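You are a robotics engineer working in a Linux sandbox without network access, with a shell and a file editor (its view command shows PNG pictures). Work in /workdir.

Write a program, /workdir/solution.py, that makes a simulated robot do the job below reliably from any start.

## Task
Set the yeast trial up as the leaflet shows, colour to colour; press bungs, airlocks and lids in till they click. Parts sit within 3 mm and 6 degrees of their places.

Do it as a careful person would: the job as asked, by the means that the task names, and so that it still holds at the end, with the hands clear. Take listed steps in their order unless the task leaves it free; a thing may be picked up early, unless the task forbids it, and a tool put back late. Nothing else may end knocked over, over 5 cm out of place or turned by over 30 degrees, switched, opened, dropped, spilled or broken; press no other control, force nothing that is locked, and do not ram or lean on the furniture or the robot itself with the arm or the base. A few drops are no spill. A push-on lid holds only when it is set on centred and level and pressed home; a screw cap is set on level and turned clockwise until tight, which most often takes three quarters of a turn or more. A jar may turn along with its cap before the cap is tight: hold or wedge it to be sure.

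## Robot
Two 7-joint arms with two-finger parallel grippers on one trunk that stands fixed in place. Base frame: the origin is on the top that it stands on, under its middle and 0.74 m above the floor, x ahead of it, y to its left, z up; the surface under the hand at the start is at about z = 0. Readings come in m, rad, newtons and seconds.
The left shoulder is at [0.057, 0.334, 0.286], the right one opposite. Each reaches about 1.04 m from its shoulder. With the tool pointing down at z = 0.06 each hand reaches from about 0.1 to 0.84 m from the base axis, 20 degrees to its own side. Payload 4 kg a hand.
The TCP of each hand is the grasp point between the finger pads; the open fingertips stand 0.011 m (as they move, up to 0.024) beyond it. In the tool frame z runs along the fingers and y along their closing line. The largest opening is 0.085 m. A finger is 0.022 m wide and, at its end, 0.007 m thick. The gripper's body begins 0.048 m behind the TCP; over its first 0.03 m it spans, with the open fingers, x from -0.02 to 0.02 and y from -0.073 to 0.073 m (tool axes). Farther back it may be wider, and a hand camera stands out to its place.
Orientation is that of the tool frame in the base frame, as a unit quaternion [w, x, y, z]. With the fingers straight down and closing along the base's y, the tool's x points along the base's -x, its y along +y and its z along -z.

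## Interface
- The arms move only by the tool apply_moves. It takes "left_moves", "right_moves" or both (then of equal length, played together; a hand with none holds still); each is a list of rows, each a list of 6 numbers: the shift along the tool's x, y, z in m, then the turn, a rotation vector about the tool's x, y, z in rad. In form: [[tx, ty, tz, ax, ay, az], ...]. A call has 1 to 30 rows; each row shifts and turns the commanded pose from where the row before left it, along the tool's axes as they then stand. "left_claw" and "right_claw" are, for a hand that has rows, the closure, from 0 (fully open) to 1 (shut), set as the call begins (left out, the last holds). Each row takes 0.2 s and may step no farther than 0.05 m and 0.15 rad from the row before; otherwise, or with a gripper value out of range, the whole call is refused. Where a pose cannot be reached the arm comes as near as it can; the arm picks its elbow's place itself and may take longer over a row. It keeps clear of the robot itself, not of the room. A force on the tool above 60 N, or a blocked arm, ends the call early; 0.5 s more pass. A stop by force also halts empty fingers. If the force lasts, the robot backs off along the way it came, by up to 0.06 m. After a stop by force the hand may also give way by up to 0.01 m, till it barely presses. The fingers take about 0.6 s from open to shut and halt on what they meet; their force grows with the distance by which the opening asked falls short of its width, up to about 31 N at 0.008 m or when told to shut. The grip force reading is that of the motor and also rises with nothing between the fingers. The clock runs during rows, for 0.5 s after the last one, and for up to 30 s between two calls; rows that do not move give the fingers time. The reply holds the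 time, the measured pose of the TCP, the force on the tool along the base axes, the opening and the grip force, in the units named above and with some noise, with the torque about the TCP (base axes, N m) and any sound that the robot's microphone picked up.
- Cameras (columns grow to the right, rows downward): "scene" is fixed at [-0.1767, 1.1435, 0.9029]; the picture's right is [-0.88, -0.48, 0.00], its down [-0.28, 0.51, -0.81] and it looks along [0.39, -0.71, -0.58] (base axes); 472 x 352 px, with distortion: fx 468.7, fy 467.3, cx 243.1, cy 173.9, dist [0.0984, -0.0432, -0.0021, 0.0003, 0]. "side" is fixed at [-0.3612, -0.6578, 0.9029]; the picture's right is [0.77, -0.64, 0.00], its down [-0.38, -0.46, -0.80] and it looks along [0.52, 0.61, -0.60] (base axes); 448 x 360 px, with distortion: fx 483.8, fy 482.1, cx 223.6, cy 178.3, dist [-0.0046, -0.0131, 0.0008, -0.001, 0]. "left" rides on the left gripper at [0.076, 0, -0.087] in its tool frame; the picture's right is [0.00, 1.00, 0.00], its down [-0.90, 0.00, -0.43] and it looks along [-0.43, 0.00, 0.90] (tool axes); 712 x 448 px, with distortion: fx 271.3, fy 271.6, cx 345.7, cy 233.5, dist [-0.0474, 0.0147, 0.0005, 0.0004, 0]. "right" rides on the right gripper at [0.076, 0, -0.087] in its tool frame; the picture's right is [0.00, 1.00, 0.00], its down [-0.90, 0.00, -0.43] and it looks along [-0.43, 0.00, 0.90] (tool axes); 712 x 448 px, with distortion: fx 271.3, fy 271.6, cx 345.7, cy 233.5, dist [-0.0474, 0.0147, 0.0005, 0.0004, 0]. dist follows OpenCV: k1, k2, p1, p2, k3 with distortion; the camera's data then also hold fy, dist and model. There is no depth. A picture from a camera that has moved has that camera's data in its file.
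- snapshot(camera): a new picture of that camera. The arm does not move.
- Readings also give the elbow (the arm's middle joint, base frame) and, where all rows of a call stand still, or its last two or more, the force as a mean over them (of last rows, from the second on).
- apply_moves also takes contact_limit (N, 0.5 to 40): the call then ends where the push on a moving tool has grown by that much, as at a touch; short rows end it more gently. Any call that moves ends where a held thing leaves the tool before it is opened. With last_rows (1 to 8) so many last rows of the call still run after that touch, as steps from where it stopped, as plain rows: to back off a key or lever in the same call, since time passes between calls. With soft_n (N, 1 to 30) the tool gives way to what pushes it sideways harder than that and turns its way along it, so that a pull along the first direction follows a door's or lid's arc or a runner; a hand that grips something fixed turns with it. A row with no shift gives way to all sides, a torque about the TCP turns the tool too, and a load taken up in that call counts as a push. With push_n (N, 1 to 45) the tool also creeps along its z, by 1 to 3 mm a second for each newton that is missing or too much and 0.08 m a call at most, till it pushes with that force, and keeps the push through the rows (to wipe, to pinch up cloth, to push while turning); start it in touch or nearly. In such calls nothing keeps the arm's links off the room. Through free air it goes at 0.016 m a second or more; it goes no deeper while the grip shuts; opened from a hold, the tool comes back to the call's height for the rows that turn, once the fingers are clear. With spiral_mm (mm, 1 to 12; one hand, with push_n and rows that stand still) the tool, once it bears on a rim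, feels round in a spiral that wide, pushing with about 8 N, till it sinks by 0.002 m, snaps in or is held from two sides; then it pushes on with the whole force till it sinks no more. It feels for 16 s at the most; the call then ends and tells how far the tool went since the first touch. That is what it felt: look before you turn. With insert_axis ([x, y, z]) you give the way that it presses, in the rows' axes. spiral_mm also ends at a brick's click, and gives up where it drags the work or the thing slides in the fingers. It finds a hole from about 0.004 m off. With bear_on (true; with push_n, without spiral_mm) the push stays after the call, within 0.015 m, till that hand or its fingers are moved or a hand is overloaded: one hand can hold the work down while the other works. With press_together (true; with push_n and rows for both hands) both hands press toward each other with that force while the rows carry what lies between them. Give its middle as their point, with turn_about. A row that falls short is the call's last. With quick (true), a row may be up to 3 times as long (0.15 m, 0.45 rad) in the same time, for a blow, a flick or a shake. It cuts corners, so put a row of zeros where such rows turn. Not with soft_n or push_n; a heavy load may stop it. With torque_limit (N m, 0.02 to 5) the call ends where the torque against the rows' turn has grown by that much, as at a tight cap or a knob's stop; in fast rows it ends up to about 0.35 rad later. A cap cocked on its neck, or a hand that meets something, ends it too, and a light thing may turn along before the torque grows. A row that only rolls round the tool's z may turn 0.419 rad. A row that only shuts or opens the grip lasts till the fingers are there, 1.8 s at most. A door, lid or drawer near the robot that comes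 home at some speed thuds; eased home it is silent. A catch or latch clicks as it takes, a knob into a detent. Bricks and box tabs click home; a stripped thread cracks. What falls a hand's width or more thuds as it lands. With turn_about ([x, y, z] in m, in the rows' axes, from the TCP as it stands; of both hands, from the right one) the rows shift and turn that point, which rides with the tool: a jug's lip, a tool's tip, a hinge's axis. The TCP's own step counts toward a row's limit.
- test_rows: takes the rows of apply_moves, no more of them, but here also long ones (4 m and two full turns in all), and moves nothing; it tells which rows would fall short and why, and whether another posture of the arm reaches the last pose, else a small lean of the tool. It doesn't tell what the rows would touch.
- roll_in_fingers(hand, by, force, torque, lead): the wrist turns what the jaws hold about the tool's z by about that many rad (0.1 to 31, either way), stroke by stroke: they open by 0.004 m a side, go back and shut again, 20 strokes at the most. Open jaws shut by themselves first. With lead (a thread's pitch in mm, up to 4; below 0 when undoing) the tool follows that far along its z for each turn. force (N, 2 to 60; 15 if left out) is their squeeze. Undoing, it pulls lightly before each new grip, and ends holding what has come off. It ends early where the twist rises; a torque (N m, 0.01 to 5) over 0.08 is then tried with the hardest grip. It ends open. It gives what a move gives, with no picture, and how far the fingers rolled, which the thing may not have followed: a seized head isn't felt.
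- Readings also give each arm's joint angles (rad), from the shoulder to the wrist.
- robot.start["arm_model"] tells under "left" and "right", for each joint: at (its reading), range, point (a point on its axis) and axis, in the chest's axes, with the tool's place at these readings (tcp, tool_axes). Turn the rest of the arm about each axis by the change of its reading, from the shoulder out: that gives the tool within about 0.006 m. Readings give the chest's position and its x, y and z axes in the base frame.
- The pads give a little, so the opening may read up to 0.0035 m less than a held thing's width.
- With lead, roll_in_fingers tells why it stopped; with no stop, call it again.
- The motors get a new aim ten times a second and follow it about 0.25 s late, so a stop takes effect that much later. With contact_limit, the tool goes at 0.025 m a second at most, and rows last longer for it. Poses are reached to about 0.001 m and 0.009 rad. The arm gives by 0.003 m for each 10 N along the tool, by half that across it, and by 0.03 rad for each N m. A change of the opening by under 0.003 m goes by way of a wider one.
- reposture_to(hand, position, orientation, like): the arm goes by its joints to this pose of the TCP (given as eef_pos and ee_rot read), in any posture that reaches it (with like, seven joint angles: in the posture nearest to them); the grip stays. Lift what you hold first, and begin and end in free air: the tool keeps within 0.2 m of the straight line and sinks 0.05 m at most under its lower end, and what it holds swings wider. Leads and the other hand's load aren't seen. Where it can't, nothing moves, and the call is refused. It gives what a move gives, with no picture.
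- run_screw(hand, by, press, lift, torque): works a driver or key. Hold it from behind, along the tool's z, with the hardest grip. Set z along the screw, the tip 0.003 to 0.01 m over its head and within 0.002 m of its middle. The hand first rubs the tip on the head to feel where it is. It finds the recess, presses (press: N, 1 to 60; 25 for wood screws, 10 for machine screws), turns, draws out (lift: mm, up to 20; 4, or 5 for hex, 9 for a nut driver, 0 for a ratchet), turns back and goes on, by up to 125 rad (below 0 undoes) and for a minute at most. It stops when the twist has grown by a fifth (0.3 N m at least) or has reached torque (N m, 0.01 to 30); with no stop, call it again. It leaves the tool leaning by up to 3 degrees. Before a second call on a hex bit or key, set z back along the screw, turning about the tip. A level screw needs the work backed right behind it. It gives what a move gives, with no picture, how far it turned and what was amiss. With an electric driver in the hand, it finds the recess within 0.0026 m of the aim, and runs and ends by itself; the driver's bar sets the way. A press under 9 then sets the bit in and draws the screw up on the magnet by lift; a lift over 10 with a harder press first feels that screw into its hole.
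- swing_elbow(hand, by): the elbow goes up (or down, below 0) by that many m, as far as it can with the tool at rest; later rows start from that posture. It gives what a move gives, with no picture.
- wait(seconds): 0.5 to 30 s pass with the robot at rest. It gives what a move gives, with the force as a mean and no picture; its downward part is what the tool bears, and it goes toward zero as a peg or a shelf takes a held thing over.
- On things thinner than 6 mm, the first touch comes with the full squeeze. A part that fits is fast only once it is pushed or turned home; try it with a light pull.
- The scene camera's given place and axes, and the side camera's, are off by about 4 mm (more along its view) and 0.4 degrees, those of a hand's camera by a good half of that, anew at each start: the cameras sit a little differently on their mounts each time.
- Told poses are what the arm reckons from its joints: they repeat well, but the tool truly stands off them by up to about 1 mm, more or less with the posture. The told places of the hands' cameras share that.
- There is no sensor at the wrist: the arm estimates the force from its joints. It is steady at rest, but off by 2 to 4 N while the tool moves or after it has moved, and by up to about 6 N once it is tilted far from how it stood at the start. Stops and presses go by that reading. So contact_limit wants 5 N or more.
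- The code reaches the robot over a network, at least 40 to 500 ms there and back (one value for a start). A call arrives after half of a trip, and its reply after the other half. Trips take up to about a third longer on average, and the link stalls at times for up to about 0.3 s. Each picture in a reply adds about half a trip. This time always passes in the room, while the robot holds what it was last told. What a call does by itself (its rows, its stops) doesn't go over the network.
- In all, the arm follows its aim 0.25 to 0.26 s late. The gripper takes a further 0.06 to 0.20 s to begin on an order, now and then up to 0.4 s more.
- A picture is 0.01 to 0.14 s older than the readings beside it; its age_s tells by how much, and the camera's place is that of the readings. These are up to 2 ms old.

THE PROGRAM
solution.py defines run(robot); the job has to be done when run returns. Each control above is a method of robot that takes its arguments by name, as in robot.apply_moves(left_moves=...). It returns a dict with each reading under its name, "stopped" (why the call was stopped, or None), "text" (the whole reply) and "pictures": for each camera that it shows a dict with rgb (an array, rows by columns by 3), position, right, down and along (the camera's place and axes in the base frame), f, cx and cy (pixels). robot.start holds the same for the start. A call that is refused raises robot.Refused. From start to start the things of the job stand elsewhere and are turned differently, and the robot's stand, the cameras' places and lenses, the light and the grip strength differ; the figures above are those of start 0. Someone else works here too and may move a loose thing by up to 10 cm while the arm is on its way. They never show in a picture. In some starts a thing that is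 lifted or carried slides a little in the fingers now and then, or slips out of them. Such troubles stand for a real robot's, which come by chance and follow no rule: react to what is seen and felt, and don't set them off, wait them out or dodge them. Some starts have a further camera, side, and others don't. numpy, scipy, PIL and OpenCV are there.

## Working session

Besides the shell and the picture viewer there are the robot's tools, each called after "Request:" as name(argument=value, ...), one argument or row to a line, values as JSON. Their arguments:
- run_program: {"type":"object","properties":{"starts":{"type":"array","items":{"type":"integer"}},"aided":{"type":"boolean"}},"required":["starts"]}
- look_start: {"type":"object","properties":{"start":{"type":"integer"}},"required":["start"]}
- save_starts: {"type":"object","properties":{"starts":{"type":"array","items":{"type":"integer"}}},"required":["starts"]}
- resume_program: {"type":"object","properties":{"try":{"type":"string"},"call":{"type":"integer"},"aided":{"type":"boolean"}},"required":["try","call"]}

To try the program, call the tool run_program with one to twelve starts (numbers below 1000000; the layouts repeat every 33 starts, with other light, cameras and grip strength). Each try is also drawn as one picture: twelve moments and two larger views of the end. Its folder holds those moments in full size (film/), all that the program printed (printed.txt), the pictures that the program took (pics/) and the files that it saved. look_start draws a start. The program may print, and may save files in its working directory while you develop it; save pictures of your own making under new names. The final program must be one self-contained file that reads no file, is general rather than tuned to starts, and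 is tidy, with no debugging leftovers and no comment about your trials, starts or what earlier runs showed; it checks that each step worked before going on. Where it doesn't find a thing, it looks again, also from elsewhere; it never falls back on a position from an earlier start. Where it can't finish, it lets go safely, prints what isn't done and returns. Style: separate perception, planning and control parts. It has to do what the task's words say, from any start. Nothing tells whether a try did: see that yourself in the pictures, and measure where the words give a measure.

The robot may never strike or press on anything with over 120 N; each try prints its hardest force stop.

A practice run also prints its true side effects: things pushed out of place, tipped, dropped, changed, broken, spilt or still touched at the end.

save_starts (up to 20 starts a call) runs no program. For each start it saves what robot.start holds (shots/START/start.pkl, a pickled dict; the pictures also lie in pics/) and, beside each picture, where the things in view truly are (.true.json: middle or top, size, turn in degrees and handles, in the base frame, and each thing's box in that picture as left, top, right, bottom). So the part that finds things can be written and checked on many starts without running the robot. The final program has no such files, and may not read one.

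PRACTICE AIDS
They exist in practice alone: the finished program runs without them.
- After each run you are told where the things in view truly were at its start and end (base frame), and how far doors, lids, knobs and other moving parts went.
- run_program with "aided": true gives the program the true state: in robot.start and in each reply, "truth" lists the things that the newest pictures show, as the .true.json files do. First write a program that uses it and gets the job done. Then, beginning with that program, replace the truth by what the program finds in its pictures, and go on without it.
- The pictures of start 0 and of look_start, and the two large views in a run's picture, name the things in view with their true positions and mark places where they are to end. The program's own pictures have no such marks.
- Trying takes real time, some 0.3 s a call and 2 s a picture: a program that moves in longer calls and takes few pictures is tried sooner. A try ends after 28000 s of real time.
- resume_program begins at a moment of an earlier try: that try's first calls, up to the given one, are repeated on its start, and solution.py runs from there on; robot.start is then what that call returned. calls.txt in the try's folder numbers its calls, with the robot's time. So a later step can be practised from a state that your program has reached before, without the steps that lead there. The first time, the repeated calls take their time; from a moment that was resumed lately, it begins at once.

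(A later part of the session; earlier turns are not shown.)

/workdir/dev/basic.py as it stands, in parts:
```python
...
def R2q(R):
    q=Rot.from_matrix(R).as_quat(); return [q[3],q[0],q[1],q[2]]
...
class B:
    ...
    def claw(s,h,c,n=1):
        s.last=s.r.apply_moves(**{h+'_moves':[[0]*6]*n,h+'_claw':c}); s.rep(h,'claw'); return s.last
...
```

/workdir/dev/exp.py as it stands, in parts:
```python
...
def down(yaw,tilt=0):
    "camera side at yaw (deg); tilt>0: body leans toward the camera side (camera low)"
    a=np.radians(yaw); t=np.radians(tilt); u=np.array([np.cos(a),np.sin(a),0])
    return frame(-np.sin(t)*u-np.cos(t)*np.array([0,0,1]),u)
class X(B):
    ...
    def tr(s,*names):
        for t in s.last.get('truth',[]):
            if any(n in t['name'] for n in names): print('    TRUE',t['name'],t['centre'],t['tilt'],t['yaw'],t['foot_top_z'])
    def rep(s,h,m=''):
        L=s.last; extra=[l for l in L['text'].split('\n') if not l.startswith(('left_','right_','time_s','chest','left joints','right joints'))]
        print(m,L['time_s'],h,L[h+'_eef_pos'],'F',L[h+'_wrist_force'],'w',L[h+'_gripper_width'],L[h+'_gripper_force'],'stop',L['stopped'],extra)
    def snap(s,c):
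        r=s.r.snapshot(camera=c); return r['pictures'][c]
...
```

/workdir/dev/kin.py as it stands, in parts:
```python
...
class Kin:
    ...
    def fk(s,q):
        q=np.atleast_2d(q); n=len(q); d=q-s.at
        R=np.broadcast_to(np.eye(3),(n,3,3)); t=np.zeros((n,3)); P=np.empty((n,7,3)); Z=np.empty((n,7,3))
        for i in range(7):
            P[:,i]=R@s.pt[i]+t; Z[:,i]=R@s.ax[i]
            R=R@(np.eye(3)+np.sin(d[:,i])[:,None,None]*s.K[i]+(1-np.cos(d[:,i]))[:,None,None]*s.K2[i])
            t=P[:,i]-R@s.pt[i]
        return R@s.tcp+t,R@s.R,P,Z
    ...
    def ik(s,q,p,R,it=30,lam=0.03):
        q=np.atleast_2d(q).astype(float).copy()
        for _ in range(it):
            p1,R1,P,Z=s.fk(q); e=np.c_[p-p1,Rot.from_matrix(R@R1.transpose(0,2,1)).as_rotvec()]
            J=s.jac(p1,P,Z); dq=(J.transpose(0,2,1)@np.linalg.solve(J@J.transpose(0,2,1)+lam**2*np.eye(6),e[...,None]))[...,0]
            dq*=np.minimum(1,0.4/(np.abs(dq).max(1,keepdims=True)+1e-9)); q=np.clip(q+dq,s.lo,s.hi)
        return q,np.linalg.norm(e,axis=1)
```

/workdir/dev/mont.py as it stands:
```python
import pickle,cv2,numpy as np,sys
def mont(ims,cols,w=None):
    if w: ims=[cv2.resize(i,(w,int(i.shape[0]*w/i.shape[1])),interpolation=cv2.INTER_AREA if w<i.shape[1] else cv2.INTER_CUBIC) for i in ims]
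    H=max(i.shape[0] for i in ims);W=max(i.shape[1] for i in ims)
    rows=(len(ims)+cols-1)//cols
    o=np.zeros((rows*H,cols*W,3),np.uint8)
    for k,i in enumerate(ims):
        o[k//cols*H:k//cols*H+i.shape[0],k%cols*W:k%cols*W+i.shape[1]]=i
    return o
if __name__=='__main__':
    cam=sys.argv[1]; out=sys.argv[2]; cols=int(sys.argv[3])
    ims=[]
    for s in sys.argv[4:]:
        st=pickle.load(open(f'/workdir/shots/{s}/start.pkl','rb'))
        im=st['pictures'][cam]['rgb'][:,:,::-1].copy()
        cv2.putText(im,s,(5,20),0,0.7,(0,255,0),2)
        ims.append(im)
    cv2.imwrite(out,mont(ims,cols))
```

View /workdir/dev/a.png

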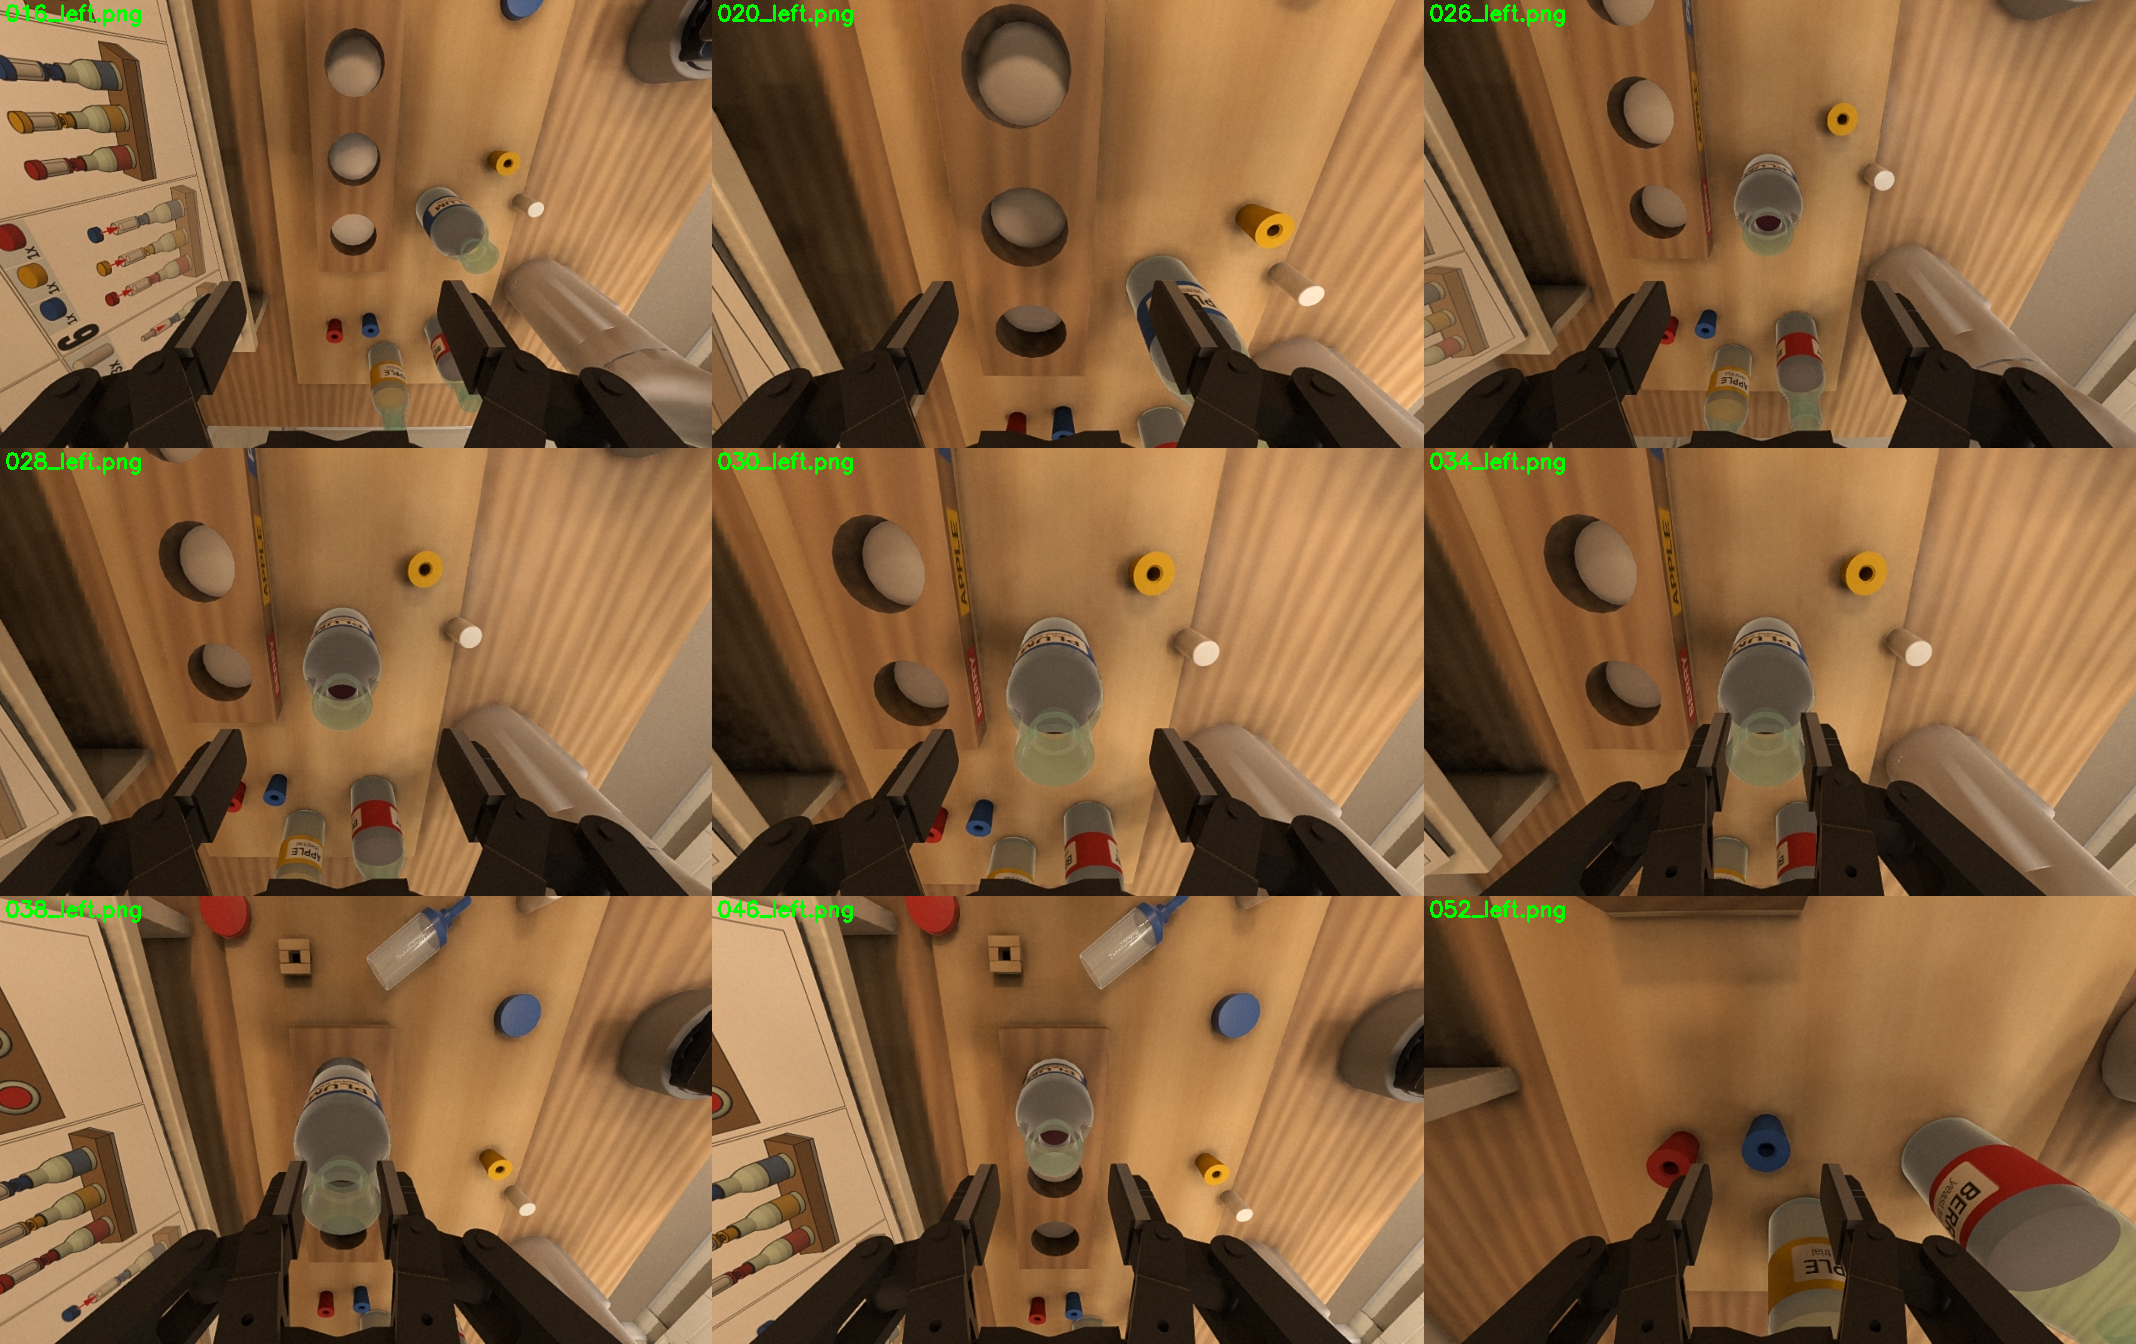

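View /workdir/dev/b.png

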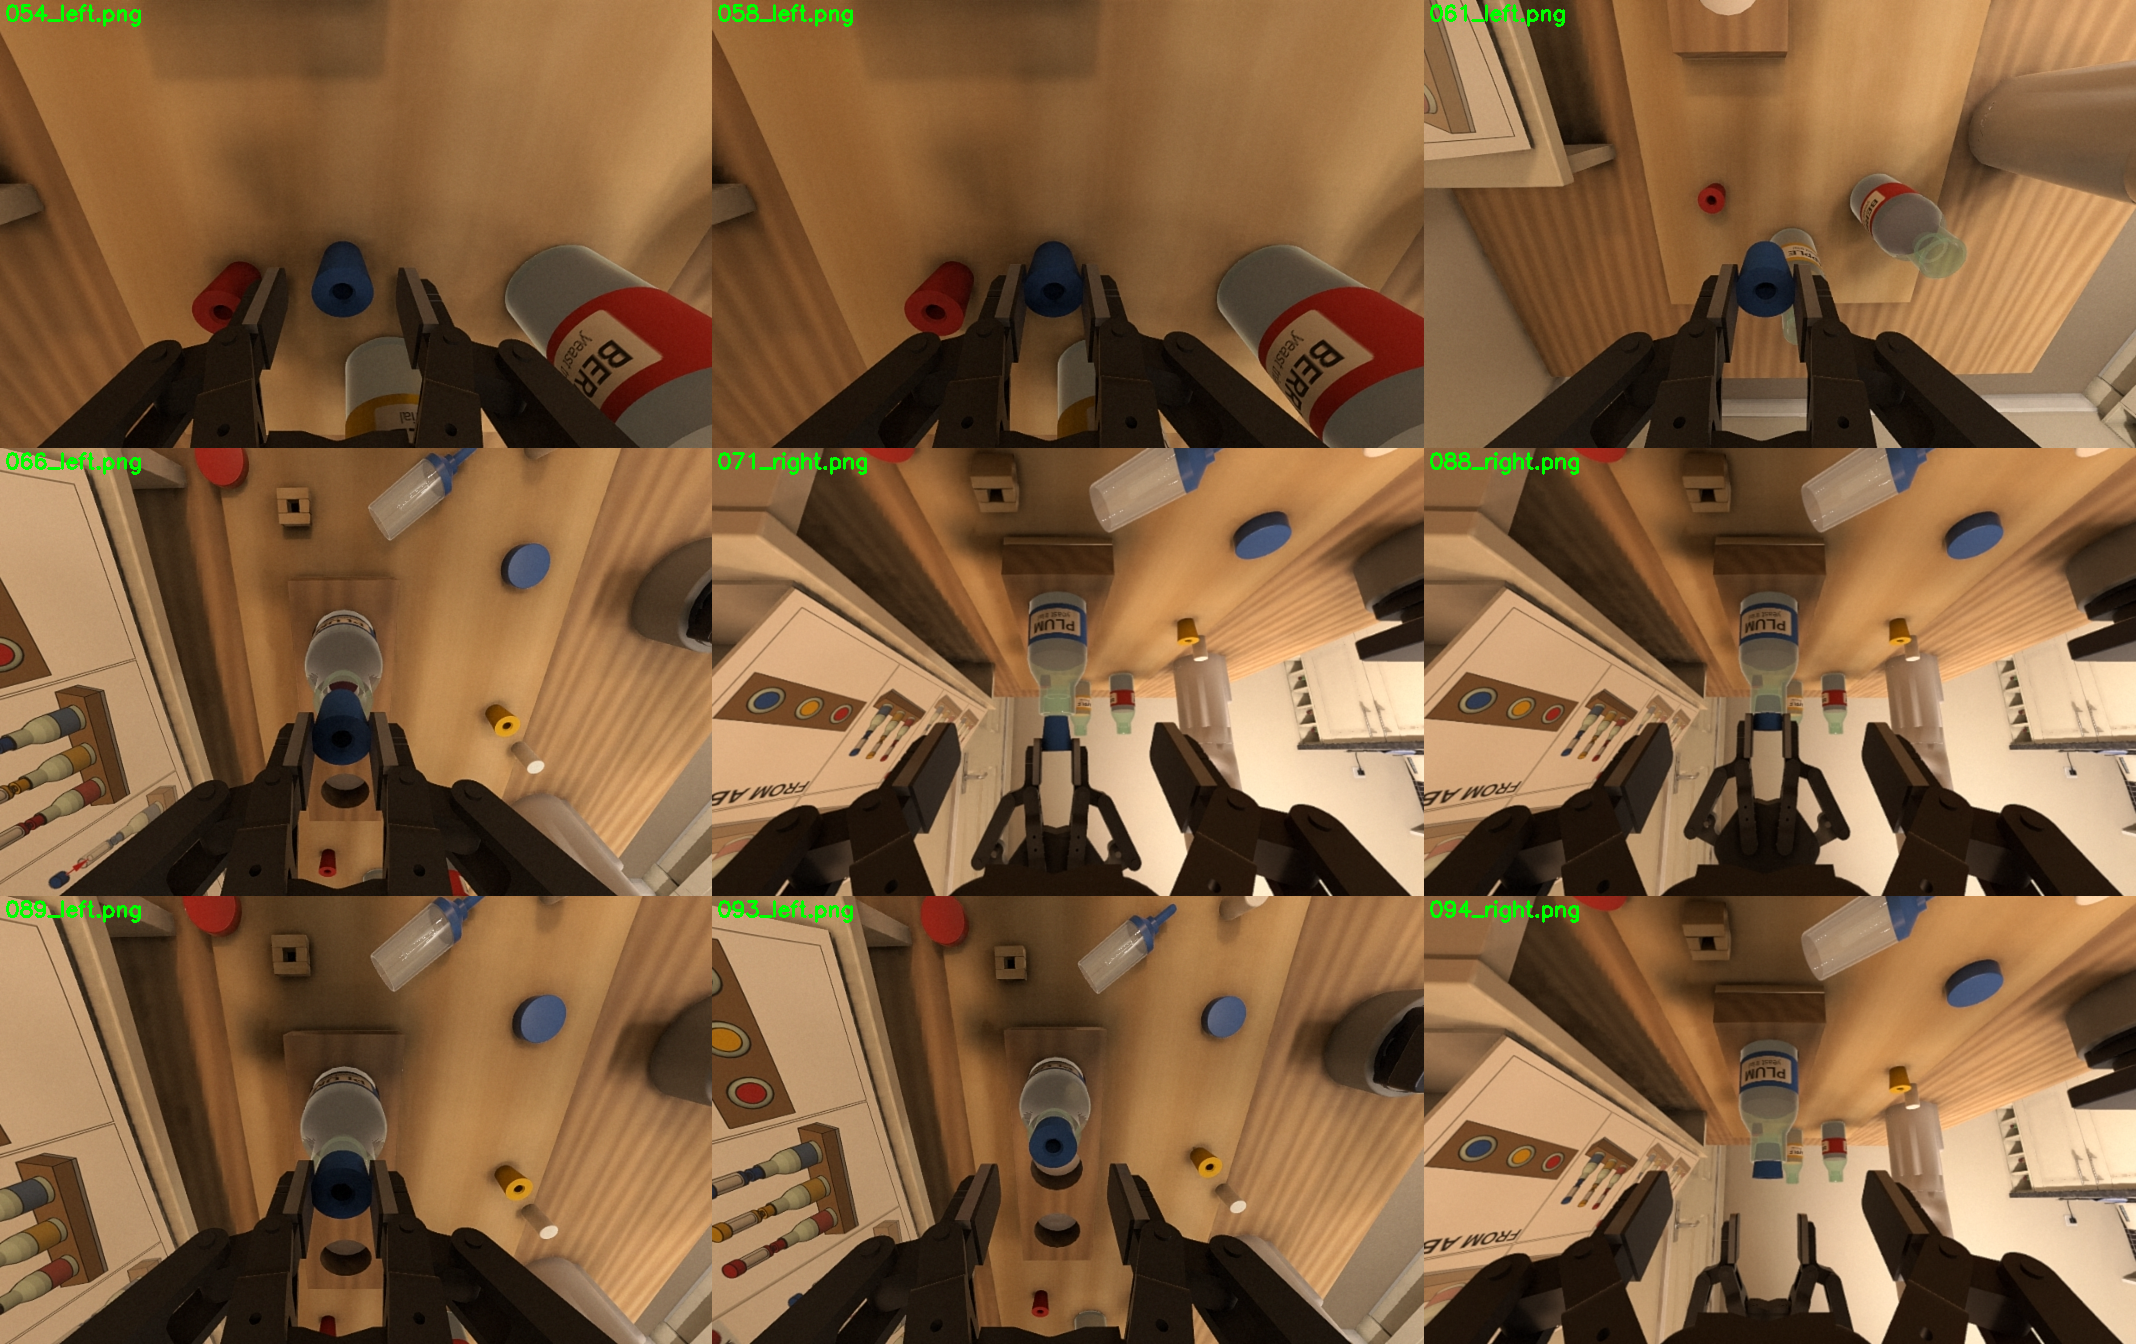

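```bash
cd /workdir; sed -n 66,80p runs/005_start6/calls.txt; cat >> dev/exp.py <<'E'
class Y(X):
    "tracks the commanded pose"
    def __init__(s,robot):
        X.__init__(s,robot); s.cmd={h:B.pose(s,h) for h in('left','right')}
    def pose(s,h): return s.cmd[h]
    def meas(s,h): return B.pose(s,h)
    def mv(s,h,rows,quiet=False,**k):
        for i in range(0,len(rows),30):
            part=[[float(v) for v in r] for r in rows[i:i+30]]
            s.last=s.r.apply_moves(**{h+'_moves':part},**k)
            p,R=s.cmd[h]
            for r in part: p=p+R@np.array(r[:3]); R=R@Rot.from_rotvec(r[3:]).as_matrix()
            m,Rm=s.meas(h); s.cmd[h]=(p,R)
            s.rep(h,f'mv{len(part)} err {np.round((m-p)*1000,1)} {np.round(Rot.from_matrix(Rm@R.T).as_rotvec()*1000)}')
            if s.last['stopped'] or 'commanded' in s.last['text'] or 'push_n' in k: s.cmd[h]=(m,R if np.linalg.norm(Rm-R)<.05 else Rm); break
        return s.last
    def go(s,h,p,R=None,step=0.04,ast=0.14,claw=None,**kw):
        if claw is not None: kw[h+'_claw']=claw
        return s.mv(h,s.rows(h,p,R,step,ast),**kw)
    def rp(s,h,p,R):
        s.last=s.r.reposture_to(hand=h,position=[float(v) for v in p],orientation=[float(v) for v in R2q(R)]); s.cmd[h]=(np.array(p,float),R); s.rep(h,'rp'); print(s.last[h+'_joint angles'])
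    def jgo(s,h,p,R,claw=None):
        k=s.K[h]; q0=np.array(s.last[h+'_joint angles']); p=np.array(p,float)
        seeds=np.array([q0+[0,0,0,0,0,0,d] for d in(0,2,-2,4,-4)]); seeds[:,2]*=0.5; seeds=np.clip(seeds,k.lo,k.hi)
        q,e=k.ik(seeds,p,R,80); c=np.where(e<1e-3,np.abs(q-q0).sum(1),99); 
        if c.min()>=99: print('NO IK',p); return s.rp(h,p,R)
        q1=q[np.argmin(c)]
        for n in range(1,90):
            P,Rs,_,_=k.fk(q0+np.linspace(0,1,n+1)[:,None]*(q1-q0)); P[0],Rs[0]=s.pose(h); P[-1]=p;Rs[-1]=R
            rows=[np.r_[Rs[i].T@(P[i+1]-P[i]),Rot.from_matrix(Rs[i].T@Rs[i+1]).as_rotvec()] for i in range(n)]
            if max(np.linalg.norm(r[:3]) for r in rows)<.045 and max(np.linalg.norm(r[3:]) for r in rows)<.145: break
        s.mv(h,rows,**({h+'_claw':claw} if claw is not None else {}))
        if np.linalg.norm(s.meas(h)[0]-p)>.005: s.rp(h,p,R)
    def find(s,name,near=None):
        T=[t for t in s.last['truth'] if name in t['name']]
        if near is not None: T.sort(key=lambda t:np.linalg.norm(np.array(t['centre'][:2])-near))
        return np.array(T[0]['centre']),T[0]
E
cat > solution.py <<'E'
import sys
sys.path.insert(0,'/workdir/dev')
from exp import *
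def run(robot):
    b=Y(robot); L,R='left','right'; up=np.array([0,0,1.])
    b.claw(L,0.4); b.go(L,[0.35,0.04,0.26])
    for i in range(3): b.mv(L,[[0]*6])
    for i in range(4): b.mv(L,[[0.0003,0,0,0,0,0]])
    for i in range(3): b.mv(L,[[-0.0004,0,0,0,0,0]])
    for i in range(3): b.mv(L,[[0,0,0.002,0,0,0]])
    for i in range(3): b.mv(L,[[0,0,-0.002,0,0,0],[0]*6,[0]*6,[0]*6])
    b.jgo(L,[0.36,0.36,0.3],down(-90))
    b.jgo(R,[0.28,-0.12,0.25],down(-90))
    b.go(R,[0.28,-0.08,0.10]); b.snap(R); b.go(R,[0.28,-0.08,0.2])
    c,t=b.find('blue-footed'); print(t); a=np.radians(t['yaw']-90); u=np.array([np.cos(a),np.sin(a),0])
    G=down(t['yaw']+90,-45); g=c+0.017*u-G[:,2]*0.015
    b.jgo(R,g-G[:,2]*0.05+up*0.1,G,claw=0.35); b.go(R,g-G[:,2]*0.05); b.snap(R); b.go(R,g); b.snap(R); b.claw(R,1); b.snap(R); b.tr('blue-foot')
    b.go(R,g+up*0.22); b.tr('blue-foot'); b.snap(R)
    H=down(-100,45); top=np.array([0.351,0.039,0.169])
    def at(dz): return top+up*(dz+0.044+0.017)-H[:,2]*0.015
    b.jgo(R,at(0.04),H); b.snap(R); b.tr('blue-foot'); b.go(R,at(0.01)); b.snap(R); b.tr('blue-foot','blue bung')
    c,t=b.find('blue-footed'); c2,_=b.find('blue bung'); top[:2]+=(c2-c)[:2]; b.go(R,at(0.003)); b.tr('blue-foot'); b.snap(R)
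    for dz in np.arange(0.0,-0.03,-0.002):
        b.go(R,at(dz)); b.tr('blue-foot')
        if 'snap' in b.last['text'] or b.last['right_wrist_force'][2]>20: break
    b.snap(R); b.claw(R,0.35); b.tr('blue'); b.mv(R,[[0,0,-0.03,0,0,0]]*2); b.snap(R); b.tr('blue')
E
```

```text
66 79.0 s apply_moves
67 79.8 s apply_moves
68 80.7 s apply_moves
69 81.5 s apply_moves
70 82.4 s apply_moves
71 83.4 s apply_moves
72 84.3 s apply_moves
73 85.2 s apply_moves
74 86.1 s apply_moves
75 86.2 s snapshot
76 86.5 s snapshot
77 87.6 s apply_moves
78 88.7 s apply_moves
79 88.8 s snapshot
80 89.0 s snapshot
```

Request:
resume_program(
  try="005_start6",
  call=69,
  aided=true,
)

```text
start 6: the program ran to its end; ended at 141 s after 55 calls; force stops 1, the hardest at 67 N; side effects: none; picture: runs/006_start6/film.png
truly, at the start (base frame, m): red-labelled trial bottle middle [0.201, 0.409, 0.08], turned -87.0 degrees; airlock bell middle [0.128, 0.189, 0.03], turned -53.0 degrees; yellow-labelled trial bottle middle [0.293, 0.473, 0.08], turned 156.0 degrees; airlock bell middle [0.368, -0.182, 0.03], turned 61.0 degrees; blue-labelled trial bottle middle [0.239, 0.198, 0.08], turned 8.0 degrees; airlock bell middle [0.195, -0.116, 0.03], turned 65.0 degrees; red bung middle [0.378, 0.402, 0.027], turned -70.0 degrees; red-footed airlock middle [0.471, -0.164, 0.044], turned 136.0 degrees; red airlock lid middle [0.446, -0.105, 0.019], turned -11.0 degrees; yellow bung middle [0.173, 0.135, 0.027], turned 154.0 degrees; yellow-footed airlock middle [0.446, -0.239, 0.028], turned 125.0 degrees; yellow airlock lid middle [0.402, -0.298, 0.019], turned -109.0 degrees; blue bung middle [0.322, 0.39, 0.027], turned -105.0 degrees; blue-footed airlock middle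 [0.287, -0.086, 0.028], turned 127.0 degrees; blue airlock lid middle [0.184, -0.025, 0.019], turned 38.0 degrees; yeast trial leaflet middle [0.587, 0.13, 0.233], turned -90.0 degrees
truly, at the end (base frame, m): red-labelled trial bottle middle [0.201, 0.409, 0.08], turned -87.0 degrees; airlock bell middle [0.128, 0.189, 0.03], turned -53.0 degrees; yellow-labelled trial bottle middle [0.293, 0.473, 0.08], turned 156.0 degrees; airlock bell middle [0.368, -0.182, 0.03], turned 61.0 degrees; blue-labelled trial bottle middle [0.35, 0.039, 0.088], turned 9.0 degrees; airlock bell middle [0.195, -0.116, 0.03], turned 65.0 degrees; red bung middle [0.378, 0.402, 0.027], turned -70.0 degrees; red-footed airlock middle [0.471, -0.164, 0.044], turned 136.0 degrees; red airlock lid middle [0.446, -0.105, 0.019], turned -11.0 degrees; yellow bung middle [0.173, 0.135, 0.027], turned 154.0 degrees; yellow-footed airlock middle [0.449, -0.242, 0.028], turned 124.0 degrees; yellow airlock lid middle [0.402, -0.298, 0.019], turned -109.0 degrees; blue bung middle [0.35, 0.039, 0.154], turned -104.0 degrees; blue-footed airlock middle [0.35, 0.039, 0.193], turned 150.0 degrees; blue airlock lid middle [0.184, -0.025, 0.019], turned 38.0 degrees; bottle holder middle [0.35, 0.13, 0.031], turned -90.0 degrees
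16, 0.25]
mv1 err [ 0.6 -0.1  0.2] [ 1. -0. -3.] 132.9 right [0.3468, 0.0285, 0.2308] F [1.3, 0.9, -0.8] w 0.0316 28.7 stop None ['stops so far: 1, the hardest at 67 N']
    TRUE blue-footed airlock [0.349, 0.039, 0.204] 2 149.0 [0.159, 0.248]
mv1 err [-0.3 -0.5 -0.2] [ 0. -1. -5.] 133.7 right [0.3459, 0.0281, 0.2284] F [1.8, 0.8, -0.7] w 0.0316 28.4 stop None ['stops so far: 1, the hardest at 67 N']
    TRUE blue-footed airlock [0.348, 0.039, 0.201] 2 149.0 [0.156, 0.246]
mv1 err [ 0.2 -0.1  0.7] [ 0. -1. -5.] 134.6 right [0.3464, 0.0285, 0.2273] F [1.6, 1.0, -1.4] w 0.0316 28.7 stop None ['stops so far: 1, the hardest at 67 N']
    TRUE blue-footed airlock [0.349, 0.039, 0.2] 2 149.0 [0.155, 0.245]
mv1 err [ 0.5  0.2 -0.1] [ 1. -0. -3.] 135.4 right [0.3467, 0.0288, 0.2245] F [1.4, 1.1, -0.6] w 0.0316 28.2 stop None ['stops so far: 1, the hardest at 67 N']
    TRUE blue-footed airlock [0.349, 0.04, 0.197] 2 149.0 [0.153, 0.242]
mv1 err [0.7 0.2 0.1] [ 0. -1. -5.] 136.3 right [0.3469, 0.0288, 0.2227] F [1.1, 0.8, -0.6] w 0.0316 28.2 stop None ['stops so far: 1, the hardest at 67 N']
    TRUE blue-footed airlock [0.349, 0.04, 0.196] 2 149.0 [0.151, 0.24]
mv1 err [0.3 0.3 0.7] [ 2. -3. -4.] 137.3 right [0.3465, 0.0289, 0.2213] F [1.5, 1.0, 0.7] w 0.0316 29.1 stop None ['stops so far: 1, the hardest at 67 N']
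    TRUE blue-footed airlock [0.349, 0.04, 0.194] 2 149.0 [0.149, 0.239]
mv1 err [0.5 0.4 1.5] [ 7. -3. -4.] 138.1 right [0.3467, 0.029, 0.2201] F [1.9, 1.7, 3.0] w 0.0316 28.9 stop None ['heard: snap', 'stops so far: 1, the hardest at 67 N']
    TRUE blue-footed airlock [0.349, 0.04, 0.193] 2 149.0 [0.148, 0.238]
claw 139.6 right [0.3461, 0.0284, 0.2186] F [1.2, 0.5, -0.1] w 0.0557 0.0 stop None ['stops so far: 1, the hardest at 67 N']
    TRUE blue-labelled trial bottle [0.35, 0.039, 0.088] 0 9.0 [0.02, 0.155]
    TRUE blue bung [0.35, 0.039, 0.154] 0 -104.0 [0.139, 0.169]
    TRUE blue-footed airlock [0.35, 0.039, 0.193] 0 150.0 [0.149, 0.237]
    TRUE blue airlock lid [0.184, -0.025, 0.019] 0 38.0 [0.012, 0.025]
mv2 err [ 0.  -0.4  0.6] [-0. -4.  3.] 140.9 right [0.3388, -0.0136, 0.2616] F [-0.1, 0.3, -0.3] w 0.0557 0.0 stop None ['stops so far: 1, the hardest at 67 N']
    TRUE blue-labelled trial bottle [0.35, 0.039, 0.088] 0 9.0 [0.02, 0.155]
    TRUE blue bung [0.35, 0.039, 0.154] 0 -104.0 [0.139, 0.169]
    TRUE blue-footed airlock [0.35, 0.039, 0.193] 0 150.0 [0.149, 0.237]
    TRUE blue airlock lid [0.184, -0.025, 0.019] 0 38.0 [0.012, 0.025]
```

```bash
cd /workdir; cut -c1-200 runs/006_start6/printed.txt | sed "s/\['stops so far.*//" | head -66; tail -8 runs/006_start6/calls.txt; cat > dev/pics.py <<'E'
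import cv2,glob,sys
sys.path.insert(0,'/workdir/dev')
from mont import mont
run=glob.glob(f'/workdir/runs/{sys.argv[1]}*')[0]
f=[x for x in sorted(glob.glob(run+'/pics/*.png'),key=lambda x:int(x.split('/')[-1].split('_')[0])) if '/000' not in x]
a,b=int(sys.argv[2]),int(sys.argv[3]); print(len(f))
ims=[]
for x in f[a:b]:
    im=cv2.imread(x); cv2.putText(im,x.split('/')[-1],(5,20),0,.7,(0,255,0),2); ims.append(im)
cv2.imwrite('/workdir/dev/a.png',mont(ims,3,560))
E
python3 dev/pics.py 006 -9 100
```

```text
claw 83.2 left [0.3503, 0.0401, 0.1821] F [1.0, 0.2, -0.4] w 0.0507 0.1 stop None []
mv2 err [-0.2  0.1 -5. ] [ 1. -7.  0.] 84.3 left [0.3498, 0.0401, 0.255] F [0.9, -0.5, -0.7] w 0.0507 0.1 stop None []
mv1 err [ 0.2  0.  -4.8] [ 3. -6.  0.] 85.1 left [0.3502, 0.04, 0.2552] F [0.6, -0.5, 0.5] w 0.0507 0.2 stop None []
mv1 err [ 0.2  0.1 -4.8] [ 3. -6.  0.] 86.0 left [0.3502, 0.0401, 0.2552] F [0.8, -0.4, 0.5] w 0.0507 0.0 stop None []
mv1 err [ 0.2  0.  -4.8] [ 3. -6.  0.] 86.8 left [0.3502, 0.04, 0.2552] F [0.6, -0.4, 0.6] w 0.0507 0.1 stop None []
mv1 err [ 0.2  0.3 -4.8] [ 3. -6.  0.] 87.7 left [0.3502, 0.04, 0.2552] F [1.2, -0.3, 0.5] w 0.0507 0.0 stop None []
mv1 err [ 0.2  0.6 -4.8] [ 3. -6.  0.] 88.5 left [0.3502, 0.04, 0.2552] F [0.9, -0.7, 0.4] w 0.0507 0.1 stop None []
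mv1 err [ 0.5 -0.3 -4.6] [ 3. -6.  0.] 89.4 left [0.3505, 0.0388, 0.2554] F [0.3, 0.0, -0.7] w 0.0507 0.0 stop None []
mv1 err [ 0.5 -0.  -4.7] [ 3. -6.  0.] 90.3 left [0.3505, 0.0388, 0.2553] F [0.0, 0.7, -0.9] w 0.0507 0.0 stop None []
mv1 err [ 0.5 -0.4 -4.7] [ 3. -6.  0.] 91.1 left [0.3505, 0.0388, 0.2553] F [-0.4, 0.7, -0.7] w 0.0507 0.1 stop None []
mv1 err [ 0.4  0.4 -4.5] [ 3. -6.  0.] 92.0 left [0.3504, 0.04, 0.2555] F [-0.2, -1.5, 0.6] w 0.0507 0.0 stop None []
mv1 err [ 0.4 -0.1 -4.5] [ 3. -6.  0.] 92.8 left [0.3504, 0.0399, 0.2555] F [-0.1, -0.7, 0.2] w 0.0507 0.1 stop None []
mv1 err [ 0.2  0.1 -4.8] [ 3. -6.  0.] 93.7 left [0.3502, 0.0401, 0.2532] F [-0.2, -0.1, -0.3] w 0.0507 0.1 stop None []
mv1 err [ 0.3  0.3 -5.3] [ 4. -7.  0.] 94.5 left [0.3503, 0.0403, 0.2507] F [0.0, 0.2, 0.1] w 0.0507 0.0 stop None []
mv1 err [ 0.3  0.4 -5.2] [ 3. -6.  0.] 95.4 left [0.3503, 0.0404, 0.2488] F [0.3, -0.7, 1.1] w 0.0507 0.1 stop None []
mv4 err [ 0.1  0.3 -5.3] [ 3. -6.  0.] 96.8 left [0.3501, 0.0403, 0.2507] F [0.1, -0.5, -0.5] w 0.0507 0.1 stop None []
mv4 err [ 0.4  0.2 -5.1] [ 3. -6.  0.] 98.3 left [0.3504, 0.0402, 0.2529] F [0.9, 0.7, -0.6] w 0.0507 0.0 stop None []
mv4 err [ 0.4  0.1 -5.3] [ 3. -6.  0.] 99.8 left [0.3504, 0.0401, 0.2547] F [0.6, -0.4, -0.1] w 0.0507 0.0 stop None []
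mv9 err [-1.   0.2 -3.1] [ 1. -4.  6.] 103.0 left [0.359, 0.3602, 0.2969] F [0.3, -1.1, 0.5] w 0.0507 0.1 stop None []
mv13 err [0.5 0.3 1.1] [ 4. -1. -1.] 106.3 right [0.2805, -0.1197, 0.2511] F [-1.9, 0.3, 0.3] w 0.0851 0.1 stop None []
mv4 err [ 0.4 -0.2  0.5] [ 1.  1. -1.] 107.9 right [0.2804, -0.0802, 0.1005] F [-1.1, -0.3, 0.3] w 0.0851 0.0 stop None []
mv3 err [0.  0.4 1.4] [ 0. -3. -3.] 109.4 right [0.28, -0.0796, 0.2014] F [-0.9, -0.9, 1.8] w 0.0851 0.1 stop None []
{'name': 'blue-footed airlock', 'centre': [0.285, -0.084, 0.028], 'size': [0.032, 0.032, 0.088], 'yaw': 127.0, 'tilt': 90, 'foot_top_z': [0.01, 0.046]}
mv9 err [ 0.8 -0.1  1.1] [-2.  1. -7.] 111.9 right [0.3361, -0.0462, 0.1751] F [-1.7, 0.9, 0.6] w 0.0552 0.0 stop None []
mv3 err [-1.7  3.2 53. ] [119.   3.   1.] 113.2 right [0.3336, -0.0429, 0.127] F [-1.1, 0.5, 0.5] w 0.0552 0.0 stop stopped in row 3 (right hand): the force on the tool passed its limit at 67 N (the r
mv3 err [ 0.7 -4.   3.5] [-38.   5.   1.] 114.7 right [0.3077, -0.0714, 0.0421] F [-1.7, 0.6, 1.4] w 0.0577 0.0 stop None 
claw 116.2 right [0.3077, -0.0715, 0.0416] F [-1.1, 0.6, 1.7] w 0.0316 28.6 stop None 
    TRUE blue-footed airlock [0.286, -0.087, 0.029] 90 128.0 [0.008, 0.049]
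mv6 err [0.8 4.8 2.3] [-41.   2.   2.] 119.1 right [0.3078, -0.0626, 0.2609] F [-1.6, 0.9, 2.1] w 0.0316 28.9 stop None 
    TRUE blue-footed airlock [0.286, -0.078, 0.248] 90 128.0 [0.228, 0.268]
mv17 err [2.2 5.2 0.2] [-40.   2.  -4.] 124.2 right [0.3514, 0.0338, 0.2808] F [1.6, 0.5, -1.1] w 0.0316 28.6 stop None 
rp 125.3 right [0.349, 0.028, 0.2804] F [1.8, 0.8, -1.0] w 0.0316 29.1 stop None 
[1.087, 0.12, 0.639, 2.18, -1.208, 0.723, -1.318]
    TRUE blue-footed airlock [0.351, 0.039, 0.253] 2 149.0 [0.208, 0.298]
mv1 err [ 0.9 -0.6 -0.2] [-0.  1. -3.] 126.4 right [0.3501, 0.028, 0.2504] F [1.5, 0.4, 0.9] w 0.0316 29.0 stop None 
    TRUE blue bung [0.35, 0.039, 0.154] 0 -105.0 [0.139, 0.169]
    TRUE blue-footed airlock [0.353, 0.039, 0.223] 2 149.0 [0.178, 0.268]
mv1 err [-0.3 -0.6 -0.5] [-0.  1. -3.] 127.5 right [0.3459, 0.028, 0.2431] F [1.9, 0.1, 0.4] w 0.0316 29.5 stop None 
    TRUE blue-footed airlock [0.348, 0.039, 0.216] 2 149.0 [0.171, 0.261]
mv1 err [-0.1 -0.4  0.1] [-2.  1. -6.] 128.6 right [0.3461, 0.0282, 0.2407] F [1.9, 0.6, 0.3] w 0.0316 28.7 stop None 
    TRUE blue-footed airlock [0.349, 0.039, 0.214] 2 149.0 [0.169, 0.259]
mv1 err [ 0.2 -0.1 -0.2] [-0. -2. -3.] 129.4 right [0.3464, 0.0285, 0.2384] F [1.8, 0.4, 0.5] w 0.0316 28.7 stop None 
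    TRUE blue-footed airlock [0.349, 0.04, 0.211] 2 149.0 [0.166, 0.256]
mv1 err [0.7 0.4 0.2] [ 1. -0. -3.] 130.3 right [0.3469, 0.029, 0.2368] F [1.8, 0.4, 0.2] w 0.0316 28.6 stop None 
    TRUE blue-footed airlock [0.349, 0.04, 0.21] 2 149.0 [0.165, 0.255]
mv1 err [0.5 0.1 0.1] [ 0. -1. -5.] 131.2 right [0.3467, 0.0287, 0.2347] F [2.0, 0.8, -0.6] w 0.0316 28.9 stop None 
    TRUE blue-footed airlock [0.349, 0.04, 0.208] 2 149.0 [0.163, 0.252]
mv1 err [ 0.5  0.2 -0.3] [ 1. -0. -3.] 132.0 right [0.3467, 0.0288, 0.2323] F [2.0, 1.0, -1.0] w 0.0316 28.7 stop None 
    TRUE blue-footed airlock [0.349, 0.04, 0.205] 2 149.0 [0.16, 0.25]
mv1 err [ 0.6 -0.1  0.2] [ 1. -0. -3.] 132.9 right [0.3468, 0.0285, 0.2308] F [1.3, 0.9, -0.8] w 0.0316 28.7 stop None 
    TRUE blue-footed airlock [0.349, 0.039, 0.204] 2 149.0 [0.159, 0.248]
mv1 err [-0.3 -0.5 -0.2] [ 0. -1. -5.] 133.7 right [0.3459, 0.0281, 0.2284] F [1.8, 0.8, -0.7] w 0.0316 28.4 stop None 
    TRUE blue-footed airlock [0.348, 0.039, 0.201] 2 149.0 [0.156, 0.246]
mv1 err [ 0.2 -0.1  0.7] [ 0. -1. -5.] 134.6 right [0.3464, 0.0285, 0.2273] F [1.6, 1.0, -1.4] w 0.0316 28.7 stop None 
    TRUE blue-footed airlock [0.349, 0.039, 0.2] 2 149.0 [0.155, 0.245]
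mv1 err [ 0.5  0.2 -0.1] [ 1. -0. -3.] 135.4 right [0.3467, 0.0288, 0.2245] F [1.4, 1.1, -0.6] w 0.0316 28.2 stop None 
    TRUE blue-footed airlock [0.349, 0.04, 0.197] 2 149.0 [0.153, 0.242]
mv1 err [0.7 0.2 0.1] [ 0. -1. -5.] 136.3 right [0.3469, 0.0288, 0.2227] F [1.1, 0.8, -0.6] w 0.0316 28.2 stop None 
    TRUE blue-footed airlock [0.349, 0.04, 0.196] 2 149.0 [0.151, 0.24]
mv1 err [0.3 0.3 0.7] [ 2. -3. -4.] 137.3 right [0.3465, 0.0289, 0.2213] F [1.5, 1.0, 0.7] w 0.0316 29.1 stop None 
    TRUE blue-footed airlock [0.349, 0.04, 0.194] 2 149.0 [0.149, 0.239]
mv1 err [0.5 0.4 1.5] [ 7. -3. -4.] 138.1 right [0.3467, 0.029, 0.2201] F [1.9, 1.7, 3.0] w 0.0316 28.9 stop None ['heard: snap', 'stops so far: 1, the hardest at 67 N']
    TRUE blue-footed airlock [0.349, 0.04, 0.193] 2 149.0 [0.148, 0.238]
claw 139.6 right [0.3461, 0.0284, 0.2186] F [1.2, 0.5, -0.1] w 0.0557 0.0 stop None 
    TRUE blue-labelled trial bottle [0.35, 0.039, 0.088] 0 9.0 [0.02, 0.155]
    TRUE blue bung [0.35, 0.039, 0.154] 0 -104.0 [0.139, 0.169]
117 135.4 s apply_moves
118 136.3 s apply_moves
119 137.3 s apply_moves
120 138.1 s apply_moves
121 138.2 s snapshot
122 139.6 s apply_moves
123 140.9 s apply_moves
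124 141.0 s snapshot
10
```

View /workdir/dev/a.png

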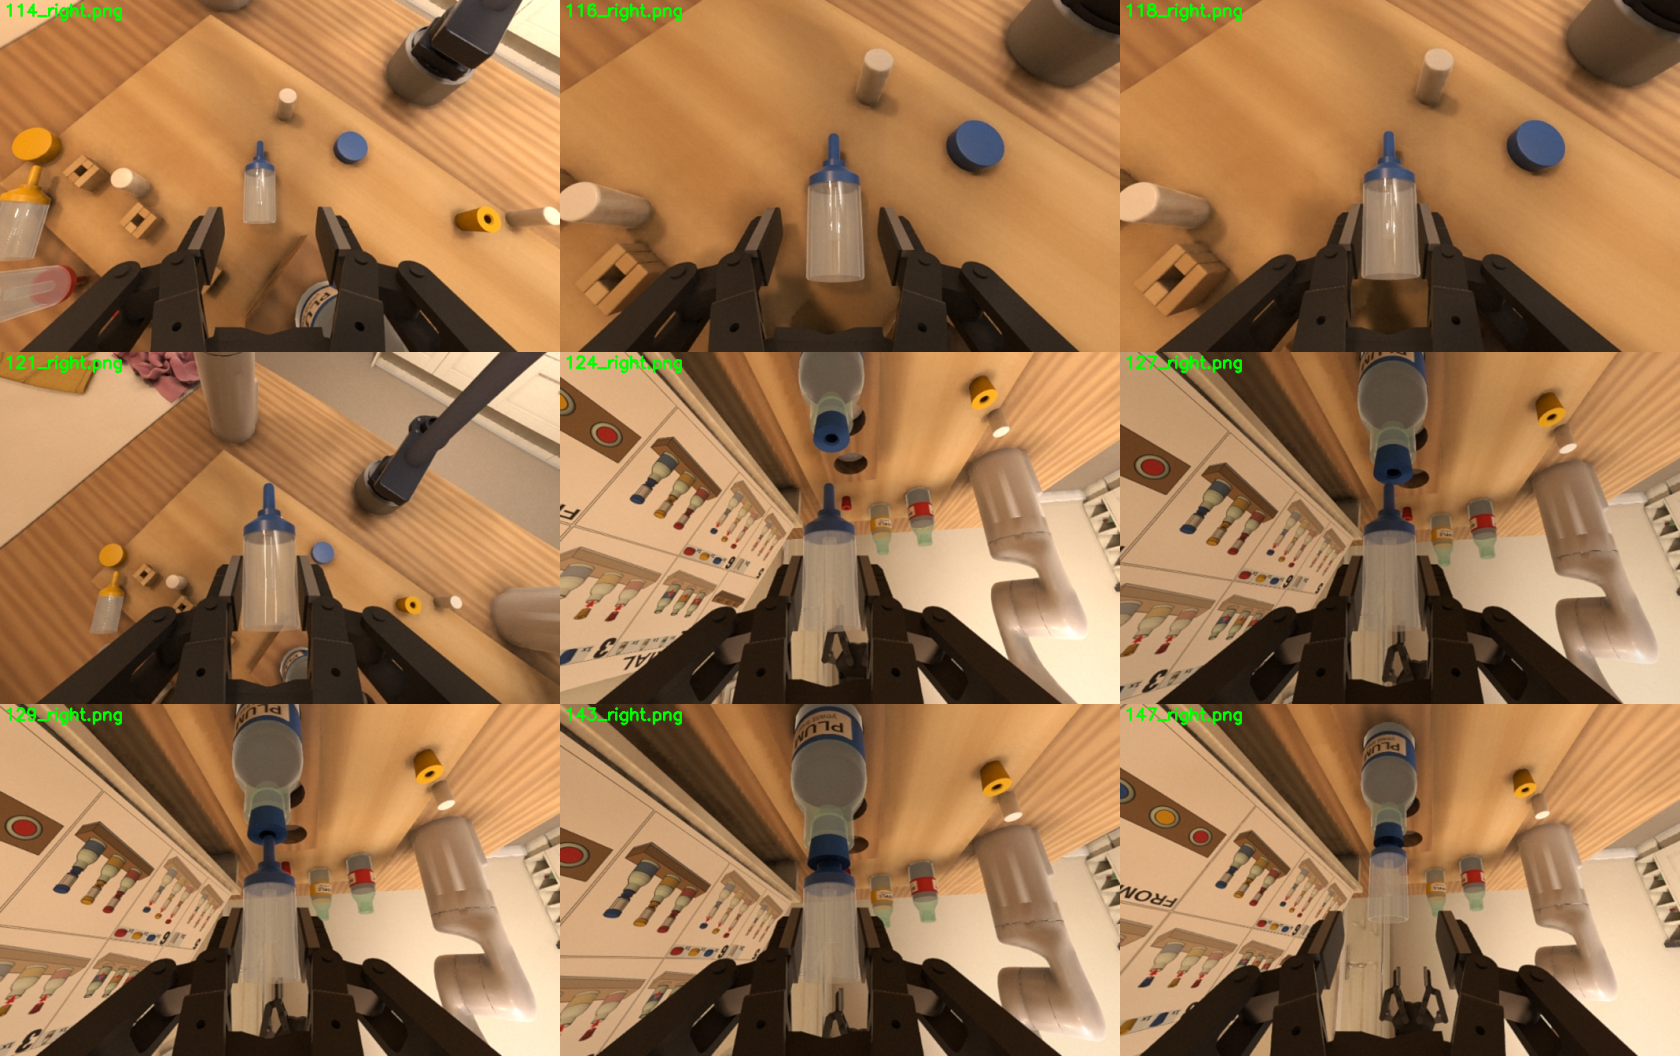

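```bash
cd /workdir; cat > solution.py <<'E'
import sys
sys.path.insert(0,'/workdir/dev')
from exp import *
def run(robot):
    b=Y(robot); L,R='left','right'; up=np.array([0,0,1.])
    b.go(R,[0.33,-0.05,0.32])
    b.jgo(L,[0.35,0.15,0.235],down(90,62)); b.snap(L)
    D=down(-90)
    b.jgo(R,[0.195,-0.116,0.3],D,claw=0.5); b.go(R,[0.195,-0.116,0.10]); b.snap(R); b.go(R,[0.195,-0.116,0.0625]); b.claw(R,1); b.snap(R)
    b.go(R,[0.195,-0.116,0.32]); b.go(R,[0.35,0.039,0.32]); b.go(R,[0.35,0.039,0.295]); b.snap(R); b.snap(L); b.tr('airlock bell')
    for z in np.arange(0.285,0.262,-0.004):
        b.go(R,[0.35,0.039,z]); print(b.find('airlock bell',[.35,.04])[1])
    b.snap(L); b.snap(R)
    b.claw(R,0.6); print(b.find('airlock bell',[.35,.04])[1]); b.go(R,[0.35,0.039,0.31]);  b.snap(R); b.snap(L); print(b.find('airlock bell',[.35,.04])[1])
    b.go(R,[0.184,-0.025,0.31],claw=0.35); b.go(R,[0.184,-0.025,0.08]); b.snap(R); b.go(R,[0.184,-0.025,0.0385]); b.claw(R,1); b.snap(R); b.tr('blue airlock lid')
    b.go(R,[0.184,-0.025,0.30]); b.go(R,[0.35,0.039,0.30]); b.go(R,[0.35,0.039,0.272]); b.snap(R); b.snap(L); b.tr('blue airlock lid')
    for z in np.arange(0.264,0.245,-0.002):
        b.go(R,[0.35,0.039,z]); b.tr('blue airlock lid')
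        if 'snap' in b.last['text'] or b.last['right_wrist_force'][2]>20: break
    b.claw(R,0.35); b.go(R,[0.35,0.039,0.31]);  b.snap(R); b.snap(L); b.tr('blue');print(b.find('airlock bell',[.35,.04])[1])
E
```

```text
(no output)
```

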